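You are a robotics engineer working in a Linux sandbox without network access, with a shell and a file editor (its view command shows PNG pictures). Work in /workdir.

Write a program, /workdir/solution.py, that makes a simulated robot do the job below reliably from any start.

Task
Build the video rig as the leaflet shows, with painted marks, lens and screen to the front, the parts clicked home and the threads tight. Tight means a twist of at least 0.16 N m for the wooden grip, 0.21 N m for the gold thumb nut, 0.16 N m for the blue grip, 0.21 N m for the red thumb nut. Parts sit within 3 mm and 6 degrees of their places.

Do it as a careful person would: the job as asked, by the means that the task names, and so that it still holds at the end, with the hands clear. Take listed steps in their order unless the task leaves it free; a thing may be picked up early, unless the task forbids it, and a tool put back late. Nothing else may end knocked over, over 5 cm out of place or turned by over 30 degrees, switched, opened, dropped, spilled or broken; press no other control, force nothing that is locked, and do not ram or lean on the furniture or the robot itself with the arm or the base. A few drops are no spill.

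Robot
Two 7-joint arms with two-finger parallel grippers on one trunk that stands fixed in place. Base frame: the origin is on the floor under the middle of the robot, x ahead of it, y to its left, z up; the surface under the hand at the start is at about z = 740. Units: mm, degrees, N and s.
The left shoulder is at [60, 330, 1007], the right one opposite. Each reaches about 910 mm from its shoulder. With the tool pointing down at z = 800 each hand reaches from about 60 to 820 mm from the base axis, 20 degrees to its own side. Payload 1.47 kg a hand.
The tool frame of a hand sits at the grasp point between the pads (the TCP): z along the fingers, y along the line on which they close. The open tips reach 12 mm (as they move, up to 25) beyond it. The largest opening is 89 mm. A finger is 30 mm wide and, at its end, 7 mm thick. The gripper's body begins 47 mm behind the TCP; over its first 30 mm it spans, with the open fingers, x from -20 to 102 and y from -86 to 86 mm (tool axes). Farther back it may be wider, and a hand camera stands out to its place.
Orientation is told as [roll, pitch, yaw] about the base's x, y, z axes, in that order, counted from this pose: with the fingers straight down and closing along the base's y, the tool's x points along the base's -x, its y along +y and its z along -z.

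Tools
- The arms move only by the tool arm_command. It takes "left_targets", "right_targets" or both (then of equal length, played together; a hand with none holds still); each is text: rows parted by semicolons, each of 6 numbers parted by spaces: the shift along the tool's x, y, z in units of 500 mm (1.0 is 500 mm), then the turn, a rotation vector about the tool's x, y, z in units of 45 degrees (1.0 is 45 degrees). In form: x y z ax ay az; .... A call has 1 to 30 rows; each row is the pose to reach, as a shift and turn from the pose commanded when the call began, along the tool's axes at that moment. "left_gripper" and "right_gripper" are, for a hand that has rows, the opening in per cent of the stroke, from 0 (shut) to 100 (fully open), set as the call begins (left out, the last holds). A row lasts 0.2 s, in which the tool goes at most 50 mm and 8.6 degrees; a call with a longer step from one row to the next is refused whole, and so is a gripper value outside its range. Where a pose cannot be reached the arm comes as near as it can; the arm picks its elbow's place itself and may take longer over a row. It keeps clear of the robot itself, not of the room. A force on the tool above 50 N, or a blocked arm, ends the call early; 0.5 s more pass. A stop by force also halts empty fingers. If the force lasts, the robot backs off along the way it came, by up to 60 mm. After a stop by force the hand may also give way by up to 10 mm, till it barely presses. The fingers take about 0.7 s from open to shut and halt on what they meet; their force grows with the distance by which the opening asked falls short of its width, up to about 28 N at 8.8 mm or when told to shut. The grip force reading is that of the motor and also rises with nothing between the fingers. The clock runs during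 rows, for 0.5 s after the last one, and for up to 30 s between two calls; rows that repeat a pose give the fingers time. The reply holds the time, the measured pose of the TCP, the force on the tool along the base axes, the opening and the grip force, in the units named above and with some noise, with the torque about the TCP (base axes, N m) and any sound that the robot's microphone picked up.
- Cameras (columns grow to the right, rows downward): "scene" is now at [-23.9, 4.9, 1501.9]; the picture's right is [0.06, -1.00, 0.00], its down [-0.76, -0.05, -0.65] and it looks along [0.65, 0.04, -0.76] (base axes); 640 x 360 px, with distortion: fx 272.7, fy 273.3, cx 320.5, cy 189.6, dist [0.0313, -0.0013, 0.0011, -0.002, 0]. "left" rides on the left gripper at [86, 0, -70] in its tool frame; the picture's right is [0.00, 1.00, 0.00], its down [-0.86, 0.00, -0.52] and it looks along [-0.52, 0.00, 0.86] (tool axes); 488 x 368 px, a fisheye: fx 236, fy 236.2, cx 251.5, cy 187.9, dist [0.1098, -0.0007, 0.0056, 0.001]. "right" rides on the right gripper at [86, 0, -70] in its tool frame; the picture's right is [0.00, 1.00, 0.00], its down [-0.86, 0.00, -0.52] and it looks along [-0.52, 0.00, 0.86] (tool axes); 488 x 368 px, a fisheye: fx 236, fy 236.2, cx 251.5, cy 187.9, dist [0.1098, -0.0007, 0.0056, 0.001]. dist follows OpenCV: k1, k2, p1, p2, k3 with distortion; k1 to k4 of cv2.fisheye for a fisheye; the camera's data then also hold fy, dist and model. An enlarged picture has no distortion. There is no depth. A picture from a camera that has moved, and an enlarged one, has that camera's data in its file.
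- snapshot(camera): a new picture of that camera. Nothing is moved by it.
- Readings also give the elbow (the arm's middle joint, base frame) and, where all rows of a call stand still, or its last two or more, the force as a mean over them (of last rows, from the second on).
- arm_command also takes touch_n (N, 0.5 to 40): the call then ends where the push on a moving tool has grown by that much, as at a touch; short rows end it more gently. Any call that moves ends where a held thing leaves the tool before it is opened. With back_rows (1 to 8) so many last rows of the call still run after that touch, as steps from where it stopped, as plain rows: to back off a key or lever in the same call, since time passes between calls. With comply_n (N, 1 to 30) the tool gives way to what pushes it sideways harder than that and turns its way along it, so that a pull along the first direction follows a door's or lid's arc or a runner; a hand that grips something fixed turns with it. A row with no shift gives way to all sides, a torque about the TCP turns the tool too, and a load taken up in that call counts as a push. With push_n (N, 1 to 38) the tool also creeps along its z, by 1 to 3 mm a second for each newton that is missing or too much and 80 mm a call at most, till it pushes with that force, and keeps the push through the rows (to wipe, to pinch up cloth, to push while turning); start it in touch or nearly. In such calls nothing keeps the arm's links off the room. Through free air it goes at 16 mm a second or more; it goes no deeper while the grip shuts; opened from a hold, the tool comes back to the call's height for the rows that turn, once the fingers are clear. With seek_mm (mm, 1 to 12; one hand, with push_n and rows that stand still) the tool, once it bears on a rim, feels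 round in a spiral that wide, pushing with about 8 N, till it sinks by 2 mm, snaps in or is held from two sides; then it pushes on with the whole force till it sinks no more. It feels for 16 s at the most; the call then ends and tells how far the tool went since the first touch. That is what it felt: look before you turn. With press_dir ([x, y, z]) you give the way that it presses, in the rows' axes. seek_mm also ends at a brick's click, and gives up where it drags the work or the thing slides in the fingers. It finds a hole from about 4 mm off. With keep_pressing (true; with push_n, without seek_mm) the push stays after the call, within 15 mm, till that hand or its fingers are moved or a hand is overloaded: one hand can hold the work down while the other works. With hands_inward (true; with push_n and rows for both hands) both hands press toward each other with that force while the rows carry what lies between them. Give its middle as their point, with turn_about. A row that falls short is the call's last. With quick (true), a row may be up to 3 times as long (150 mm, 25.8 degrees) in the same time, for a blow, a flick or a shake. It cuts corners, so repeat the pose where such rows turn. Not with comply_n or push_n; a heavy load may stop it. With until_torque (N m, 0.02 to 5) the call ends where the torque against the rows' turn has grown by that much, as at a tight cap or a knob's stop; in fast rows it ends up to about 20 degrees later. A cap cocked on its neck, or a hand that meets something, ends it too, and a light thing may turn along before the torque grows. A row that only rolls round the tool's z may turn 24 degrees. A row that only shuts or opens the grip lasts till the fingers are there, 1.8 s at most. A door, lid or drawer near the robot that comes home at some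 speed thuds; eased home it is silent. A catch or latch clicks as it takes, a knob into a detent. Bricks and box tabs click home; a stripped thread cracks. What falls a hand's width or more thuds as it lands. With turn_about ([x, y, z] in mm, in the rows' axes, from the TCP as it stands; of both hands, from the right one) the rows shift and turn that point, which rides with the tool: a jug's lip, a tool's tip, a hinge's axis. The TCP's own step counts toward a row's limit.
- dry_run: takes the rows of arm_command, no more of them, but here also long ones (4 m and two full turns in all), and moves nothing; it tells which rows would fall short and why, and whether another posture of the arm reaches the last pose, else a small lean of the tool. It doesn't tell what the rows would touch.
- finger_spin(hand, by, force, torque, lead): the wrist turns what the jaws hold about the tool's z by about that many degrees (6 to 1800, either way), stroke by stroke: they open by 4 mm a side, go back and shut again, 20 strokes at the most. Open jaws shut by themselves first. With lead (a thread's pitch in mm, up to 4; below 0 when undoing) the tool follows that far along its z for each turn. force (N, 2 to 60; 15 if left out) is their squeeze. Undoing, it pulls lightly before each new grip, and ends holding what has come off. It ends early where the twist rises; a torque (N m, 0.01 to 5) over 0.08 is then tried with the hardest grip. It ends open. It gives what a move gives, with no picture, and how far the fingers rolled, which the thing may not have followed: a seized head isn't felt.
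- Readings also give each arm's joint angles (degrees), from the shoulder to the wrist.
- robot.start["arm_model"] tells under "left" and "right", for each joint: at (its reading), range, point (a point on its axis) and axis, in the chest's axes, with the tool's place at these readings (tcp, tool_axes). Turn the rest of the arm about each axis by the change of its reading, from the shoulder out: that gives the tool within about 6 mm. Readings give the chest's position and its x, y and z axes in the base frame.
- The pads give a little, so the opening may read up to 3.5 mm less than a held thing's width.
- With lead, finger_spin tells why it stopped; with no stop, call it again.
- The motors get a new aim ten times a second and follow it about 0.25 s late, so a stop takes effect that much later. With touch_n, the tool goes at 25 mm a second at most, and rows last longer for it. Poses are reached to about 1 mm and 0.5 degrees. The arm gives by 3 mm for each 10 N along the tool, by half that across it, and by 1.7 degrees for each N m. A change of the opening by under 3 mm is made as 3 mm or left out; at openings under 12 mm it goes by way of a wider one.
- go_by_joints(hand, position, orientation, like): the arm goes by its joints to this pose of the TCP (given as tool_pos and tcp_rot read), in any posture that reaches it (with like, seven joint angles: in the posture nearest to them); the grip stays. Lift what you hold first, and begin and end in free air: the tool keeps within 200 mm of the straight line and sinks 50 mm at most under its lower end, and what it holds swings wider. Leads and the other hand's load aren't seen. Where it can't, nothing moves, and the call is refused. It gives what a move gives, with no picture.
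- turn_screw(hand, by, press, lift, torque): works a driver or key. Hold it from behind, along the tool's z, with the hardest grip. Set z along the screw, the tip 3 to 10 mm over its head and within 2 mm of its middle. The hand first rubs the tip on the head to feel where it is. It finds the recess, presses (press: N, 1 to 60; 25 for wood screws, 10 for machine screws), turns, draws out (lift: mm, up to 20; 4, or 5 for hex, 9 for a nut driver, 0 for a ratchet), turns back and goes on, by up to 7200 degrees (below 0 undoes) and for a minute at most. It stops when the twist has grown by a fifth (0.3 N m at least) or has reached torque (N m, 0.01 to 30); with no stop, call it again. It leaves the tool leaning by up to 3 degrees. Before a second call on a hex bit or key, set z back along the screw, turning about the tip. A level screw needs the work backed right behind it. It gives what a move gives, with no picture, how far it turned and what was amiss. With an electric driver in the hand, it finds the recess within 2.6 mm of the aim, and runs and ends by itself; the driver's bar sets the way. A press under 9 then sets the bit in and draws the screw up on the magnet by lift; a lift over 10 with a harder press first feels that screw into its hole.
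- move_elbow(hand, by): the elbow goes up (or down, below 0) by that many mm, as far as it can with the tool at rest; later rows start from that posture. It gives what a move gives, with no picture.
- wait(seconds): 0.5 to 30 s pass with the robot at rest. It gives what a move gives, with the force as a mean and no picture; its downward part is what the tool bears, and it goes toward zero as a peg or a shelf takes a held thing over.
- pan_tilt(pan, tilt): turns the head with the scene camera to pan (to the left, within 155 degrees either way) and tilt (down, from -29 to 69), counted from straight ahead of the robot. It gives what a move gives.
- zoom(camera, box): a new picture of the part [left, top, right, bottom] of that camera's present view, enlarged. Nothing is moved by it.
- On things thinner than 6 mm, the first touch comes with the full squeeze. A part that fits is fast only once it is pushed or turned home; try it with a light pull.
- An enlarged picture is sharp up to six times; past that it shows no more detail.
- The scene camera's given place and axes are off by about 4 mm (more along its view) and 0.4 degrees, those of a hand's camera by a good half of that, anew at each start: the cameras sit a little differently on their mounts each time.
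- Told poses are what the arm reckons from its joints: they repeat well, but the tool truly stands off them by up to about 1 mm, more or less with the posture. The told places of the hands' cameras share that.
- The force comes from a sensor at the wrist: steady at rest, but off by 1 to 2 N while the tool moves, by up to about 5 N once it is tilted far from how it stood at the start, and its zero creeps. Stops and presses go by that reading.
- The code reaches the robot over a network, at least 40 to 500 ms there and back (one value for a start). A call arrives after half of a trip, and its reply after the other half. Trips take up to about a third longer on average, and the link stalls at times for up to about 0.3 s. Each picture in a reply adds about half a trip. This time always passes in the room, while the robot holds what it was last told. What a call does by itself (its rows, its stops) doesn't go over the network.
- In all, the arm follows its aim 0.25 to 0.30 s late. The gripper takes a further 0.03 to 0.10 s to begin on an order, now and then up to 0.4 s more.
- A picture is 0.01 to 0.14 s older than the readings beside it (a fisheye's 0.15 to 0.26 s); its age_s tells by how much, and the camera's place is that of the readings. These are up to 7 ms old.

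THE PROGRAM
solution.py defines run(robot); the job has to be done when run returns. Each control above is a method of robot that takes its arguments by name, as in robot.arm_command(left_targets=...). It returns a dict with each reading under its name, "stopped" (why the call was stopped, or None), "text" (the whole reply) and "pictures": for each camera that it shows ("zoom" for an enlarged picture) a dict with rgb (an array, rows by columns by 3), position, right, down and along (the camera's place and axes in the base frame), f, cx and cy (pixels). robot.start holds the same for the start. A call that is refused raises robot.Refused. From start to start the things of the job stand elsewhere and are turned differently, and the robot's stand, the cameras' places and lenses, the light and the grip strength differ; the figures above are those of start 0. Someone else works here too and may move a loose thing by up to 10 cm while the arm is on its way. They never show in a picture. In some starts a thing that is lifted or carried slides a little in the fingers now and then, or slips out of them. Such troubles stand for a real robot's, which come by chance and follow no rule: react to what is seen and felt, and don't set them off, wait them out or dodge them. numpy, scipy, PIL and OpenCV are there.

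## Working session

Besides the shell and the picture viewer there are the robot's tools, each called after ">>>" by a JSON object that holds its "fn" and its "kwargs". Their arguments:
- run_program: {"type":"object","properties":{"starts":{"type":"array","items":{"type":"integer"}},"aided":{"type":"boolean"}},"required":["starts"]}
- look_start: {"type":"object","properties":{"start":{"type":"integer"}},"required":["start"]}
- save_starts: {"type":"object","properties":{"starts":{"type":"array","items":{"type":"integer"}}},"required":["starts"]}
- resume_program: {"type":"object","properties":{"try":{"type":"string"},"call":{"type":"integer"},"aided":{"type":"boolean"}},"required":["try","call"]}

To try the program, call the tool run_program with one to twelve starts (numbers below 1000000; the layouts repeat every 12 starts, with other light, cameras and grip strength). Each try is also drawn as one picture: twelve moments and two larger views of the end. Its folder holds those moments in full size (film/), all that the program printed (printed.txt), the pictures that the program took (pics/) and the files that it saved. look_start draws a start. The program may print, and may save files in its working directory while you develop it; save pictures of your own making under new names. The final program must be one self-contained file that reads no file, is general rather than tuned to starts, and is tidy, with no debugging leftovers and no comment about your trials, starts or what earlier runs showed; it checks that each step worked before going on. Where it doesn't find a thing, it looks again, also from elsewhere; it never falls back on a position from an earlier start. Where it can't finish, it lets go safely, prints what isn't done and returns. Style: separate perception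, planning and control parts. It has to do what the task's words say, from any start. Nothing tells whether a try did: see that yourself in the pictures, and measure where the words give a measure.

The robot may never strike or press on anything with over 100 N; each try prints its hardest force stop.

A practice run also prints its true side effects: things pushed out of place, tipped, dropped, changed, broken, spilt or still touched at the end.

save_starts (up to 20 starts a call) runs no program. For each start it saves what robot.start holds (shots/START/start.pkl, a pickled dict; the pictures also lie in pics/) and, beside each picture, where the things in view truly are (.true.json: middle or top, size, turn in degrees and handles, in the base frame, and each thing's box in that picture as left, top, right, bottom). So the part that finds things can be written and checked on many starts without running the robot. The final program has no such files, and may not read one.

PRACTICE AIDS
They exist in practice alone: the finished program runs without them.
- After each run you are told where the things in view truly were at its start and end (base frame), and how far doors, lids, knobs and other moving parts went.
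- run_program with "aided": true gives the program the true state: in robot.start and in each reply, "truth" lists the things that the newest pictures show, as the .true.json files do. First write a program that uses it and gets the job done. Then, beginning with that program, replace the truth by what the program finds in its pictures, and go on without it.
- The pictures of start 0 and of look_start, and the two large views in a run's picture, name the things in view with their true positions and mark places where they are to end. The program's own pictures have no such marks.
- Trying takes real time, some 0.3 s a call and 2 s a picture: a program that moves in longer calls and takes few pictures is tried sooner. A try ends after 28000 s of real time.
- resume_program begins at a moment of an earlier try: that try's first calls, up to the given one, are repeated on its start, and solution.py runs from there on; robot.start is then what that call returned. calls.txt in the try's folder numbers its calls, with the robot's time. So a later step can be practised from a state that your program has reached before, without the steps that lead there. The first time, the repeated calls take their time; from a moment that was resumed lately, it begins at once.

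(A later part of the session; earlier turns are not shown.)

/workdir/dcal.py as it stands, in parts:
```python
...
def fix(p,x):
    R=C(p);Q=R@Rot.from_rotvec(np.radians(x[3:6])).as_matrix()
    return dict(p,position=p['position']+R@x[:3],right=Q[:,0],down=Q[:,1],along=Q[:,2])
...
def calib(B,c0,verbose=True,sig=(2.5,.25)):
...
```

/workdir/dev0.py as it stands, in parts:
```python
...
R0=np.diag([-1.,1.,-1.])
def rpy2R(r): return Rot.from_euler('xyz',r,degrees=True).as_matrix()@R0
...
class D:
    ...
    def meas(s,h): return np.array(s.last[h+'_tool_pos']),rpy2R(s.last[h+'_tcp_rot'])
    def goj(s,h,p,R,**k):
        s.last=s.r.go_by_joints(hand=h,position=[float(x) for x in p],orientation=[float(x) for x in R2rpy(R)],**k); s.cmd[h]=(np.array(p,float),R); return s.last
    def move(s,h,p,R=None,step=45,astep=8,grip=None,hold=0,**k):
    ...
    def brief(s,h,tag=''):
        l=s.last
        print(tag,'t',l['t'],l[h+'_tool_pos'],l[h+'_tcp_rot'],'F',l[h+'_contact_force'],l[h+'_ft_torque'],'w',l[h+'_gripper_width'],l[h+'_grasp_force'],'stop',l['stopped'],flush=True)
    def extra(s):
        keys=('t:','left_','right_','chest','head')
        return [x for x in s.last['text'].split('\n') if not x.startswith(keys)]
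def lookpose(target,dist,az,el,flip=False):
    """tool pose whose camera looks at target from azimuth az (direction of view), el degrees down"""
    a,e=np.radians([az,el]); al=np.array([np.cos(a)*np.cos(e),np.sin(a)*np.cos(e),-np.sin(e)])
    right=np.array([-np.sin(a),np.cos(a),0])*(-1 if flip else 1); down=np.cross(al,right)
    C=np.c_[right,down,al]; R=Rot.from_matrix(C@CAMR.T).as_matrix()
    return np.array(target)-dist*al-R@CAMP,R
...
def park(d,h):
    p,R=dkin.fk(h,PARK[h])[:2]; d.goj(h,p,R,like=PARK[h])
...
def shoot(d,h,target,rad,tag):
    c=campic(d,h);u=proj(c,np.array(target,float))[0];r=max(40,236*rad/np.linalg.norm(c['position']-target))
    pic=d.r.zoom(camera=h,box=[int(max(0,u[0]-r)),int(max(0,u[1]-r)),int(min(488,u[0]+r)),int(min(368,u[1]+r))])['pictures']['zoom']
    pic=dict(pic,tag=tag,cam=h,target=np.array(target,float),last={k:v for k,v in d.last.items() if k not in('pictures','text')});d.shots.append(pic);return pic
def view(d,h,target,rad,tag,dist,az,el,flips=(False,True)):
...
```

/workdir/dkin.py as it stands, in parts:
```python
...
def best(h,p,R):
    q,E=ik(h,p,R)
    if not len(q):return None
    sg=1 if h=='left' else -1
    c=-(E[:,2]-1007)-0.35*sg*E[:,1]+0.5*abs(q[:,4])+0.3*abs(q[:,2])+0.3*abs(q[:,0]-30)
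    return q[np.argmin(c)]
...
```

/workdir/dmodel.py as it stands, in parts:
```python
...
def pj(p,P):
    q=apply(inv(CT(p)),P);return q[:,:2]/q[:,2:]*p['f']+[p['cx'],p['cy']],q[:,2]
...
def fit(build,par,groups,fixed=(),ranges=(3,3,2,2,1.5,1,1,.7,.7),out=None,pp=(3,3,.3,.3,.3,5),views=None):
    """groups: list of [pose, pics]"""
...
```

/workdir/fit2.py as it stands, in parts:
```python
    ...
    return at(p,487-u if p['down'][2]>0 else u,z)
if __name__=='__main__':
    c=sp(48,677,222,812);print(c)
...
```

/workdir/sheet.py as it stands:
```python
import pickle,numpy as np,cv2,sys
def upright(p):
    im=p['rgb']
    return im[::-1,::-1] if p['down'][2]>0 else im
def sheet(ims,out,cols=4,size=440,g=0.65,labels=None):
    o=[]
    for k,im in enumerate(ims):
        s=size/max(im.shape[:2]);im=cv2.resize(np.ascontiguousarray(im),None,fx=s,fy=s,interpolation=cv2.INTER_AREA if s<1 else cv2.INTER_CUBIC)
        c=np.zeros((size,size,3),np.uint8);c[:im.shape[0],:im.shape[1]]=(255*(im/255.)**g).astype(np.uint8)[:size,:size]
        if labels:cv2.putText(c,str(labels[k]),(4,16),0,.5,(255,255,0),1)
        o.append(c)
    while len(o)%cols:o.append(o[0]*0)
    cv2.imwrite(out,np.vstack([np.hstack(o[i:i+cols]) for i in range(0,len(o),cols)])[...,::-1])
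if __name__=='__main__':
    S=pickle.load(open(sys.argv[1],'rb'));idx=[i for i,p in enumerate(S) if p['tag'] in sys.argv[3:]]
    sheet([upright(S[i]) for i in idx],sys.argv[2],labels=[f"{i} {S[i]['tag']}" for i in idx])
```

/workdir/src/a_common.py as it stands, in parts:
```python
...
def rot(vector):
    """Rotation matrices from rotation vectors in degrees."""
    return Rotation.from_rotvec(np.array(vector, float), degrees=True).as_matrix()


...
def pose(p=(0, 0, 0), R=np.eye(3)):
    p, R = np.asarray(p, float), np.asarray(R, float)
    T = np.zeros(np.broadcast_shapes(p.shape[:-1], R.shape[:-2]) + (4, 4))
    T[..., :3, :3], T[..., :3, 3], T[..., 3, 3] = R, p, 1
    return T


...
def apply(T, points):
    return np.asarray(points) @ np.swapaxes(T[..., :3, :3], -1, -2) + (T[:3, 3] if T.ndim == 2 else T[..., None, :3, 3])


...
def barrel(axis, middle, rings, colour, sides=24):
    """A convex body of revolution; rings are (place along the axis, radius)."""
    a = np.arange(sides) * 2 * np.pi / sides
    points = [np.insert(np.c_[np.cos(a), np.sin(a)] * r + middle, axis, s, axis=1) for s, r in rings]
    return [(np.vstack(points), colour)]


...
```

View /workdir/v/a.png

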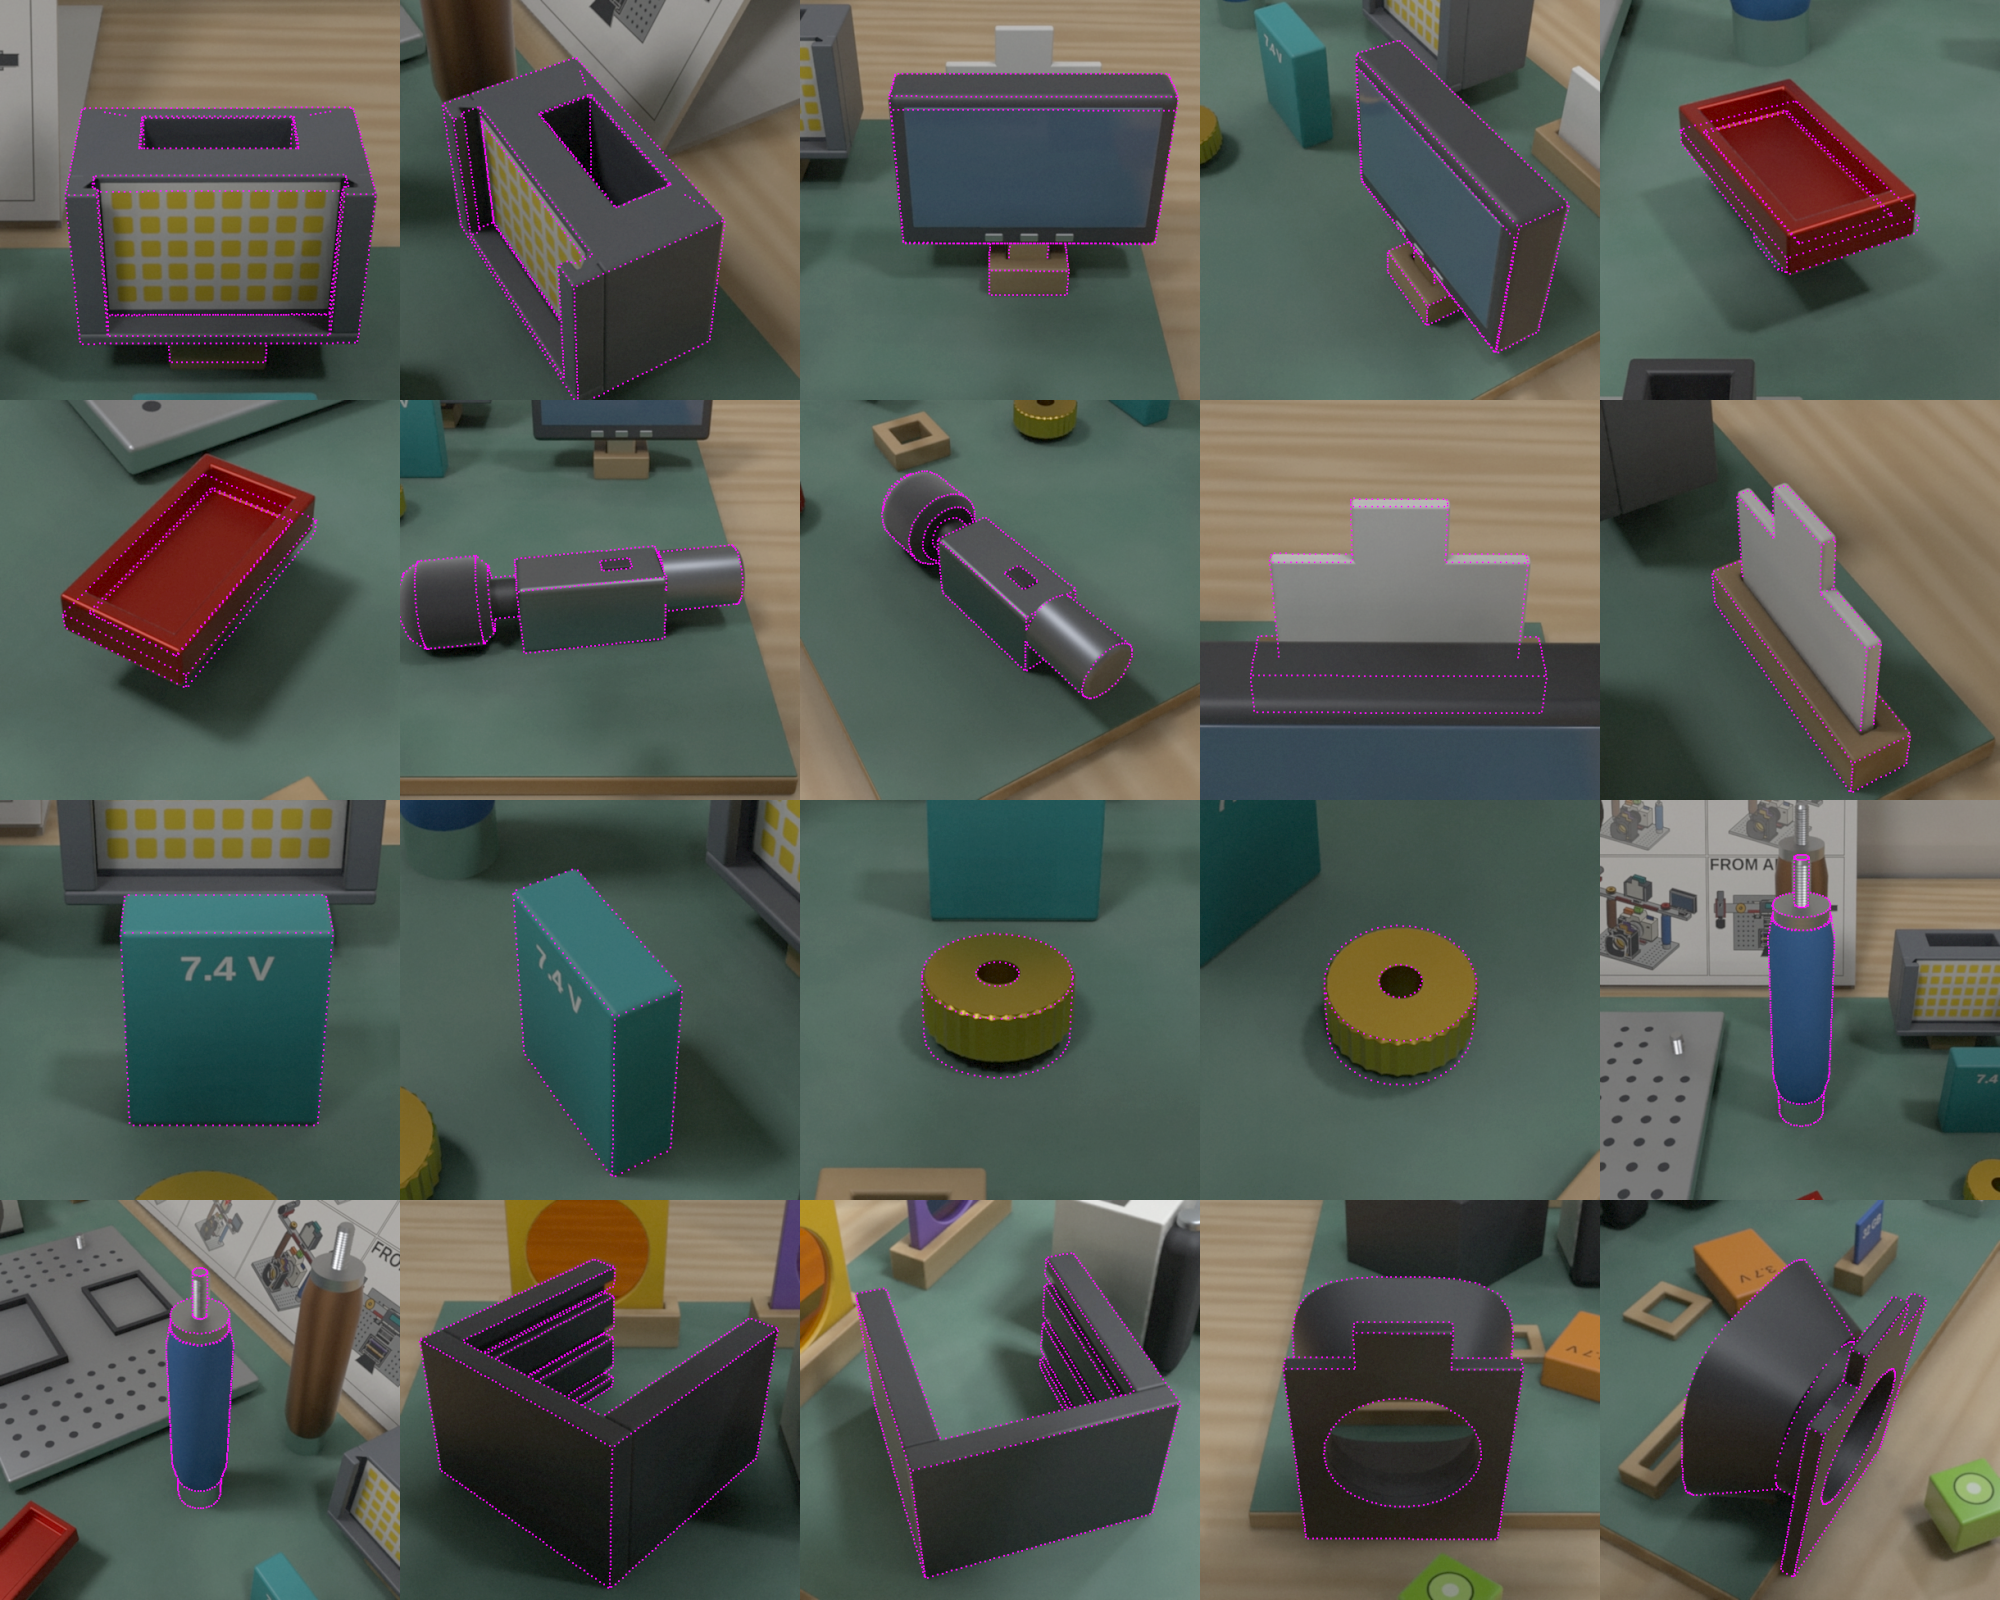

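```bash
cd /workdir; (python3 fit1.py; python3 fit2.py) > fits.txt
cat > solution.py <<'E'
import sys; sys.path.insert(0,'/workdir')
from dev0 import *
def goq(d,h,p,R):
    q=dkin.best(h,np.array(p,float),R); d.goj(h,p,R,like=[float(x) for x in q])
def rz(a):return Rot.from_euler('z',a,degrees=True).as_matrix()
def run(robot):
    d=D(robot)
    T={t['name']:np.array(t['centre']) for t in robot.start['truth']}
    b=T['rig base plate']
    P=np.array([480,-140,980.])
    p,R=lookpose(P+[0,0,50],330,-90,15); goq(d,'left',p,R)
    for yaw in(-90,-180,-135):
        goq(d,'right',P,rz(yaw)@R0)
        for g in (100,66,33,0):
            d.move('right',P,grip=g,hold=6); d.brief('right',g); print(d.extra())
            shoot(d,'left',P+[0,0,25],90,'grip%d'%yaw)
            if yaw==-90:
                pic=robot.snapshot(camera='right')['pictures']['right']; d.shots.append(dict(pic,tag='own',cam='right',last=d.shots[-1]['last']))
                shoot(d,'right',P+[0,0,-10],55,'ownz')
        shoot(d,'left',P+[0,0,110],190,'gripall')
    d.move('right',P,grip=100,hold=3)
    park(d,'right')
    for n,c,r in (('rear',b+[46,0,0],42),('front',b+[-48,0,0],52),('stud',b+[46,100,5],25)):
        for az,el in((0,35),(-60,40),(-30,80)):
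            view(d,'left',c,r,n,200,az,el)
    for az,el in((0,50),(-40,60),(-30,80)): view(d,'left',b,135,'base',260,az,el)
    pickle.dump(d.shots,open('shots.pkl','wb'))
    R=rz(180)@R0
    d.move('left',d.cmd['left'][0]+[-50,0,100])
    goq(d,'left',[560,130,900],R)
    d.move('left',[655,120,830],grip=0,hold=3)
    r=d.move('left',[655,120,770],step=4,touch_n=4); d.brief('left','touch top'); print(d.extra())
    print(robot.wait(seconds=0.5)['text'].split('right_tool')[0])
    d.move('left',[655,120,830]); d.brief('left')
    d.move('left',[580,120,830]); d.move('left',[580,120,778]); d.brief('left')
    r=d.move('left',[610,120,778],step=3,touch_n=25); d.brief('left','push'); print(d.extra())
    d.move('left',[570,120,778]);d.move('left',[570,120,900])
E
```

```text
(no output)
```

>>> {"fn": "run_program", "kwargs": {"starts": [2], "aided": true}}

```text
start 2: the program ran to its end; ended at 174 s after 99 calls; force stops 0; side effects: none; picture: runs/007_start2/film.png
truly, at the start (base frame, mm): rig base plate middle [695.0, 30.0, 760.0], turned -90.0 degrees; yellow filter middle [780.0, 380.0, 794.0], turned -90.0 degrees; purple filter middle [780.0, 270.0, 794.0], turned -90.0 degrees; lens hood middle [532.0, 395.0, 791.0], turned -90.0 degrees; top bar middle [410.0, 44.0, 751.0], turned 86.0 degrees; white diffuser middle [780.0, -345.0, 779.0], turned -90.0 degrees; release plate middle [733.0, 358.0, 758.0], turned 66.0 degrees; white camera middle [632.0, 259.0, 791.0], turned 167.0 degrees; orange battery middle [387.0, 413.0, 747.0], turned 102.0 degrees; memory card middle [540.0, 280.0, 764.0], turned -90.0 degrees; bubble level middle [618.0, 406.0, 759.0], turned -96.0 degrees; filter holder middle [698.0, 458.0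, 773.0], turned 4.0 degrees; wooden grip middle [746.0, -133.0, 821.0], turned 52.0 degrees; gold thumb nut middle [640.0, -262.0, 755.0], turned 29.0 degrees; blue grip middle [694.0, -120.0, 763.0], turned 111.0 degrees; red thumb nut middle [603.0, -150.0, 755.0], turned -70.0 degrees
truly, at the end (base frame, mm): rig base plate middle [702.0, 29.0, 760.0], turned -93.0 degrees; yellow filter middle [780.0, 380.0, 794.0], turned -90.0 degrees; purple filter middle [780.0, 270.0, 794.0], turned -90.0 degrees; lens hood middle [532.0, 395.0, 791.0], turned -90.0 degrees; top bar middle [410.0, 44.0, 751.0], turned 86.0 degrees; white diffuser middle [780.0, -345.0, 779.0], turned -90.0 degrees; release plate middle [733.0, 358.0, 758.0], turned 66.0 degrees; white camera middle [632.0, 259.0, 791.0], turned 167.0 degrees; orange battery middle [387.0, 413.0, 747.0], turned 102.0 degrees; memory card middle [540.0, 280.0, 764.0], turned -90.0 degrees; bubble level middle [618.0, 406.0, 759.0], turned -96.0 degrees; filter holder middle [698.0, 458.0, 773.0], turned 4.0 degrees; wooden grip middle [746.0, -133.0, 821.0], turned 52.0 degrees; gold thumb nut middle [640.0, -262.0, 755.0], turned 29.0 degrees; blue grip middle [695.0, -123.0, 763.0], turned 110.0 degrees; red thumb nut middle [603.0, -150.0, 755.0], turned -70.0 degrees
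480.2, -139.9, 979.6] [-0.1, 0.0, 179.9] F [-0.2, -0.1, 0.0] [0.02, -0.03, 0.0] w 58.7 0.0 stop None
["right joints allow a turn about the tool's z of: [150.0, -200.0]"]
33 t 30.2 [480.2, -139.9, 979.6] [-0.1, 0.0, 179.9] F [-0.3, -0.2, 0.0] [0.04, -0.05, 0.0] w 28.8 0.1 stop None
["right joints allow a turn about the tool's z of: [150.0, -200.0]"]
0 t 32.6 [480.2, -139.9, 979.6] [-0.1, 0.0, 179.9] F [-0.2, -0.1, 0.0] [0.02, -0.03, 0.0] w 0.0 22.9 stop None
["right joints allow a turn about the tool's z of: [150.0, -200.0]"]
100 t 37.3 [480.2, -139.9, 979.9] [0.0, 0.0, -134.9] F [-0.3, -0.3, 0.3] [0.04, -0.04, 0.0] w 88.9 0.1 stop None
["right joints allow a turn about the tool's z of: [190.0, -150.0]"]
66 t 39.8 [480.2, -139.9, 979.8] [0.0, 0.0, -134.9] F [-0.3, -0.2, 0.2] [0.03, -0.04, 0.0] w 58.7 0.0 stop None
["right joints allow a turn about the tool's z of: [190.0, -150.0]"]
33 t 42.4 [480.2, -139.8, 979.8] [0.0, 0.0, -134.9] F [-0.4, -0.3, 0.2] [0.05, -0.07, 0.0] w 28.8 0.1 stop None
["right joints allow a turn about the tool's z of: [190.0, -150.0]"]
0 t 45.0 [480.2, -139.9, 979.8] [0.0, 0.0, -134.9] F [-0.3, -0.3, 0.2] [0.05, -0.05, 0.0] w 0.0 22.5 stop None
["right joints allow a turn about the tool's z of: [190.0, -150.0]"]
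touch top t 163.4 [655.7, 119.1, 785.3] [-0.2, -0.2, 179.9] F [-0.1, 0.4, 0.9] [-0.07, -0.03, 0.01] w 0.0 22.7 stop stopped in row 13 (left hand): the force on the tool changed by as much as was asked; the commanded pose now lies on the row's line, as far along as the tool got
["left joints allow a turn about the tool's z of: [220.0, -180.0]", "stopped in row 13 (left hand): the force on the tool changed by as much as was asked; the commanded pose now lies on the row's line, as far along as the tool got"]
t: 164.5
left_tool_pos: [655.7, 119.1, 785.3]
left_tcp_rot: [-0.2, -0.2, 179.9]
left_contact_force: [0.0, 0.5, 0.3]
left_mean force: [0.03, 0.43, 0.45]
left_ft_torque: [-0.08, -0.02, 0.0]
left_gripper_width: 0.0
left_grasp_force: 22.4
left_joint angles: [19.5, 43.6, 0.0, 84.5, -0.1, 52.2, 19.5]
left_elbow: [286.1, 250.1, 1183.0]

 t 166.2 [653.7, 120.7, 828.9] [0.1, -0.1, 179.9] F [-0.2, 0.4, 0.3] [-0.05, -0.03, 0.0] w 0.0 22.4 stop None
 t 169.3 [580.0, 120.6, 777.4] [0.0, -0.1, 179.9] F [0.0, 0.5, 0.3] [-0.08, 0.0, 0.01] w 0.0 22.9 stop None
push t 172.0 [606.4, 120.3, 776.7] [-0.1, -0.6, 179.8] F [-6.5, 1.3, 2.3] [-0.09, 0.09, -0.03] w 0.0 22.7 stop None
["left joints allow a turn about the tool's z of: [230.0, -180.0]"]
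```

```bash
cd /workdir
python3 - <<'E'
import pickle,numpy as np,sheet
from dcal import calib,fix
S=pickle.load(open('runs/007_start2/shots.pkl','rb'))
cal,_=calib([p for p in S if p['tag']=='base'],[695,30],False);print(cal)
S=[fix(p,cal['left']) if p['cam']=='left' else p for p in S];pickle.dump(S,open('s2.pkl','wb'))
print([(i,p['tag']) for i,p in enumerate(S)])
idx=[0,3,6,9,12,13,15,16,17,22,1,10,2,11,23,29]
sheet.sheet([sheet.upright(S[i]) for i in idx],'v/a.png',labels=idx,g=.5)
E
```

```text
{'left': array([-0.04,  2.07,  3.84,  0.06, -0.06, -0.12])}
[(0, 'grip-90'), (1, 'own'), (2, 'ownz'), (3, 'grip-90'), (4, 'own'), (5, 'ownz'), (6, 'grip-90'), (7, 'own'), (8, 'ownz'), (9, 'grip-90'), (10, 'own'), (11, 'ownz'), (12, 'gripall'), (13, 'grip-180'), (14, 'grip-180'), (15, 'grip-180'), (16, 'grip-180'), (17, 'gripall'), (18, 'grip-135'), (19, 'grip-135'), (20, 'grip-135'), (21, 'grip-135'), (22, 'gripall'), (23, 'rear'), (24, 'rear'), (25, 'rear'), (26, 'front'), (27, 'front'), (28, 'front'), (29, 'stud'), (30, 'stud'), (31, 'stud'), (32, 'base'), (33, 'base'), (34, 'base')]
```

View /workdir/v/a.png

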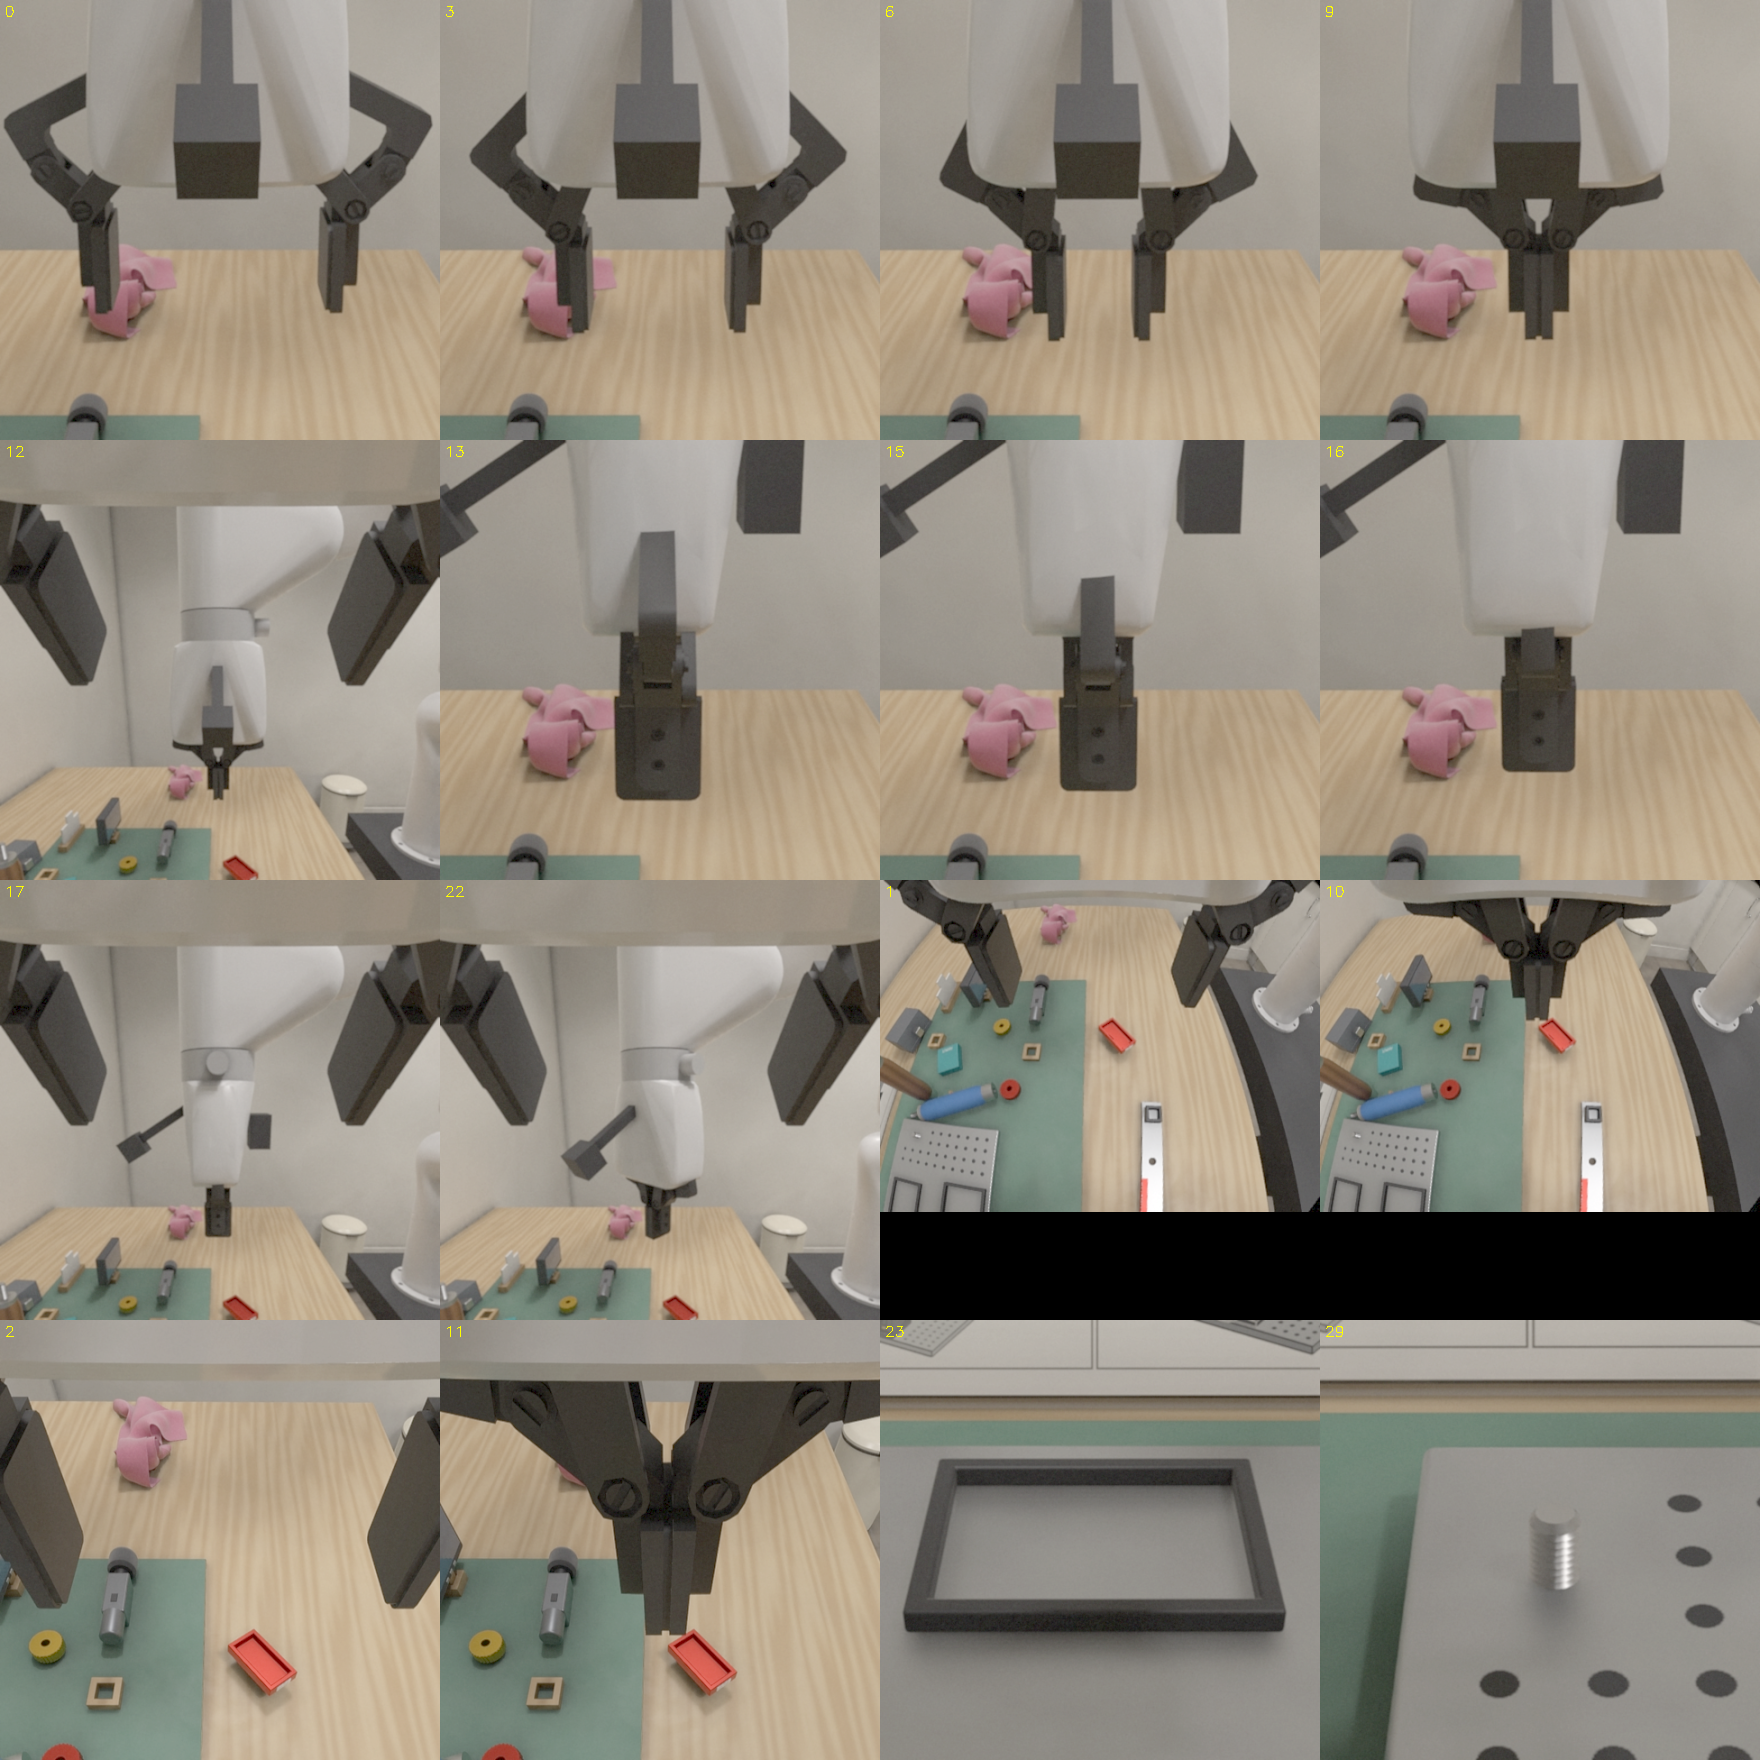

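```bash
cd /workdir; cat > rectg.py <<'E'
from dmodel import *
import dev0
def rect(p,T,a,b,ra,rb,sc,off=(0,0,0),step=20):
    A,B=np.meshgrid(np.arange(ra[0],ra[1],1/sc*np.sign(ra[1]-ra[0])),np.arange(rb[0],rb[1],1/sc*np.sign(rb[1]-rb[0])));P=A.reshape(-1,1)*a+B.reshape(-1,1)*b+off
    u=pj(p,apply(T,P))[0].astype(np.float32).reshape(A.shape+(2,));im=cv2.remap(p['rgb'],u[...,0],u[...,1],cv2.INTER_CUBIC);im=(255*(im/255.)**.5).astype(np.uint8)
    for v in range(-400,400,step):
        i=int(abs(v-ra[0])*sc)
        if min(ra)<v<max(ra):im[::4,i]=(0,0,255);cv2.putText(im,str(v),(i-10,12),0,.35,(255,0,0),1)
        i=int(abs(v-rb[0])*sc)
        if min(rb)<v<max(rb):im[i,::4]=(0,0,255);cv2.putText(im,str(v),(0,i),0,.35,(255,0,0),1)
    return im
def tool(p,h):return pose(p['last'][h+'_tool_pos'],dev0.rpy2R(p['last'][h+'_tcp_rot']))
if __name__=='__main__':
    S=pickle.load(open('s2.pkl','rb'))
    a=np.vstack([np.hstack([rect(S[i],tool(S[i],'right'),Y,Z,(-95,25),(-100,35),3.4,(7,0,0),10) for i in r]) for r in((0,3),(6,9))])
    b=rect(S[17],tool(S[17],'right'),X,Z,(-140,120),(-310,40),a.shape[0]/350)
    cv2.imwrite('v/a.png',np.hstack([a,b[:a.shape[0]]])[...,::-1])
    from fit1 import base
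    print('base')
    par,ims=fit(base,dict(t=12,fx=-48,fw=77.5,fd=53.5,wall=3.7,h=5,c=.5,rx=46,rw=57.5,rd=43.5,sx=46,sy=98,sr=3,sh=13,rh=5),[[pose([695,30,748]),S[23:32]]],pp=(.5,.5,.01,.1,.1,.1),ranges=(1.5,1.5,1,1,1,.7,.7),fixed=('c',))
    import fit2
    from fit2 import *
    c=sp(67,645,1098,776);e=sp(67,578,969,772)-sp(67,713,1225,772)
    go('mount',mount,dict(l=57,w=29,z0=18,z1=28,il=49.7,iw=22,zf=22,f=13.4,c=.5),pose([c[0],c[1],748],rot([0,0,np.degrees(np.arctan2(e[1],e[0]))])),tag('mount'),pp=(3,3,.1,.3,.3,5),ranges=(2,1.5,1,1,.7))
    go('gold',lambda r,h,hr,z,br:barrel(2,(0,0),[(z,r),(h,r)],'y')+barrel(2,(0,0),[(h+.05,hr)],'k')+barrel(2,(0,0),[(0,br),(z,br)],'y'),dict(r=14.3,h=15,hr=4,z=3.5,br=11),pose([644,-231,748]),tag('gold'),ranges=(1.5,1,1,.7),pp=(1,1,.01,.1,.1,.1))
E
python3 rectg.py
```

```text
base
t=11.9 fx=-47.8 fw=78.5 fd=55.1 wall=4.2 h=3.8 rx=47.3 rw=56.8 rd=43.0 sx=46.7 sy=98.1 sr=2.2 sh=12.2 rh=3.8 | res 0.21
   pose [694.48  28.8  748.  ] [ 0.02 -0.16  0.16]
mount: l=58.2 w=30.5 z0=18.3 z1=28.4 il=51.0 iw=23.0 zf=21.8 f=12.9 c=-0.0 | res 0.09
   pose [ 597.44 -146.64  748.03] [ 0.02 -0.04 27.63]
gold: r=14.7 h=15.0 hr=4.3 z=4.0 br=9.6? | res 0.09
   pose [ 643.36 -230.35  748.  ] [-0.01  0.01  0.  ]
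```

View /workdir/v/a.png

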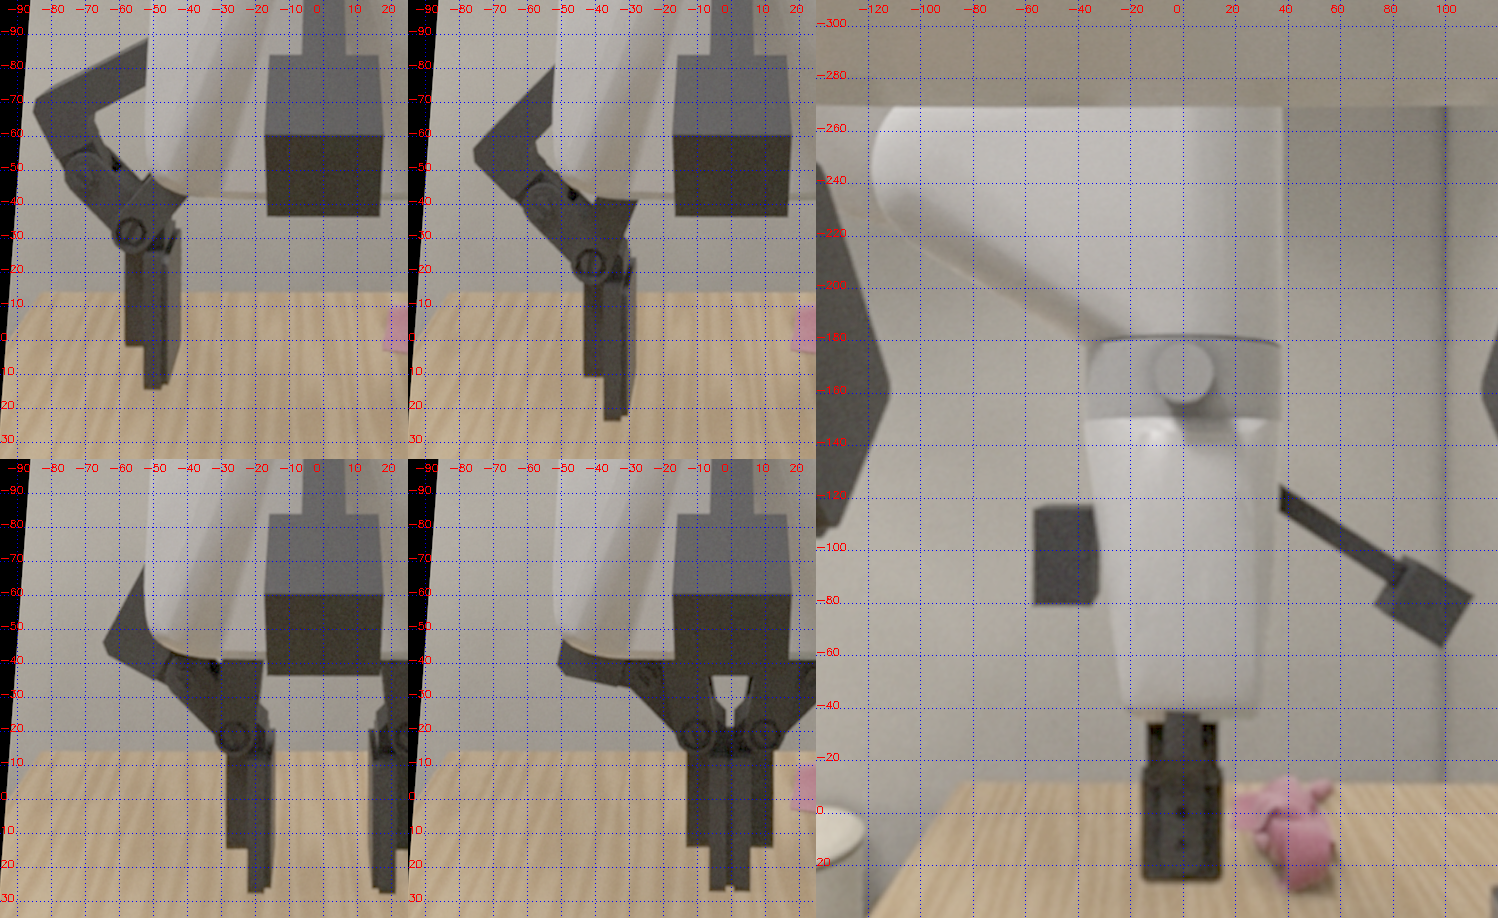

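```bash
cd /workdir
cat >> dev0.py <<'E'
def goq(d,h,p,R):
    q=dkin.best(h,np.array(p,float),R); d.goj(h,p,R,like=[float(x) for x in q])
def rz(a):return Rot.from_euler('z',a,degrees=True).as_matrix()
def ry(a):return Rot.from_euler('y',a,degrees=True).as_matrix()
def tip(w):return 25.3-55*(1-np.sqrt(1-((w/2-9)/55)**2))
def say(d,h,tag):
    l=d.last;print('%-10s'%tag,l[h+'_tool_pos'],l[h+'_tcp_rot'],'F',l[h+'_contact_force'],l[h+'_ft_torque'],'w',l[h+'_gripper_width'],l[h+'_grasp_force'],[x[:230] for x in d.extra() if 'joints allow' not in x],flush=True)
def tru(d,n):
    r=d.r.snapshot(camera='scene');t=[t for t in r['truth'] if t['name']==n]
    print('   TRUE',n,[(x['centre'],x['yaw'],x['tilt'],{k:v for k,v in x.items() if k not in('name','centre','size','yaw','tilt','foot_top_z','box')}) for x in t]);return np.array(t[0]['centre']) if t else None
E
cat > solution.py <<'E'
import sys; sys.path.insert(0,'/workdir')
from dev0 import *
def run(robot):
    d=D(robot);L,Rr='left','right'
    T={t['name']:np.array(t['centre']) for t in robot.start['truth']}
    b=T['rig base plate'];park(d,Rr)
    def pick(h,p,R,w,up=120):
        p=np.array(p,float);goq(d,h,p+[-40,0,up+60],R);d.move(h,p+[0,0,60],grip=min(100,(w+16)/.89));d.move(h,p,step=20,hold=2);d.move(h,p,grip=0,hold=5);say(d,h,'grip');d.move(h,p+[-10,0,up],hold=2);say(d,h,'lifted')
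    def put(h,p,w,forces=(8,16,28)):
        p=np.array(p,float);d.move(h,p+[0,0,d.cmd[h][0][2]-p[2]]);d.move(h,p+[0,0,14],hold=2);d.move(h,2*(p+[0,0,14])-d.meas(h)[0],hold=2);say(d,h,'hover')
        d.move(h,d.cmd[h][0]-[0,0,18],step=2,touch_n=3);say(d,h,'touch');print('   want z',p[2])
        for f in forces:
            d.move(h,d.cmd[h][0],hold=6,push_n=f);say(d,h,'push%d'%f);d.cmd[h]=d.meas(h)
    def leave(h,w):
        d.move(h,d.cmd[h][0],grip=min(100,(w+14)/.89),hold=3);d.move(h,d.cmd[h][0]+[-10,0,70])
    R=rz(90)@R0;p=np.r_[b[:2]+[-48,0],760.8+tip(61)]
    goq(d,L,p+[0,0,150],R);d.move(L,p+[0,0,15],grip=82);d.move(L,p,step=4,hold=2);d.move(L,p,grip=0,hold=5);say(d,L,'frame');d.move(L,p-[60,0,0],step=6,hold=1);say(d,L,'pulled');d.move(L,d.cmd[L][0],grip=82,hold=3);d.move(L,d.cmd[L][0]+[0,0,120])
    b=tru(d,'rig base plate');seat=np.r_[b[:2]+[47,0],760]
    R=rz(180)@R0
    pick(L,np.r_[T['release plate'][:2],748+5.5+tip(56)],R,56);put(L,seat+[0,0,5.5+tip(56)],56);leave(L,56);tru(d,'release plate')
    R=rz(90)@R0;c=np.array([690.3,255-35,748+64-25+tip(40)])
    pick(L,c,R,40,up=160)
    d.move(L,[560,100,1010]);P=np.array([555,135,965.]);p,Q=lookpose(P,250,60,-25);goq(d,Rr,p,Q);shoot(d,Rr,P,75,'cambottom');park(d,Rr)
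    put(L,seat+[0,-35,14+64-25+tip(40)],40);leave(L,40);tru(d,'white camera');d.move(L,[500,250,1000]);park(d,L)
    R=rz(-180)@R0;p=np.r_[T['blue grip'][:2],748+118];h=Rr
    goq(d,h,p+[-80,0,120],R);d.move(h,p+[-10,0,60],grip=55);d.move(h,p,step=20,hold=2);d.move(h,p,grip=0,hold=5);say(d,h,'grip');d.move(h,p+[0,0,30]);d.move(h,p+[-40,0,45],hold=2);say(d,h,'lifted')
    put(h,seat+[0,-98,118+13],30,forces=(4,));tru(d,'blue grip')
    for k in range(5):
        d.last=robot.finger_spin(hand=h,by=360,force=20,torque=0.25,lead=1.5);say(d,h,'spin');d.cmd[h]=d.meas(h);tru(d,'blue grip')
    pickle.dump(d.shots,open('shots.pkl','wb'))
E
```

```text
(no output)
```

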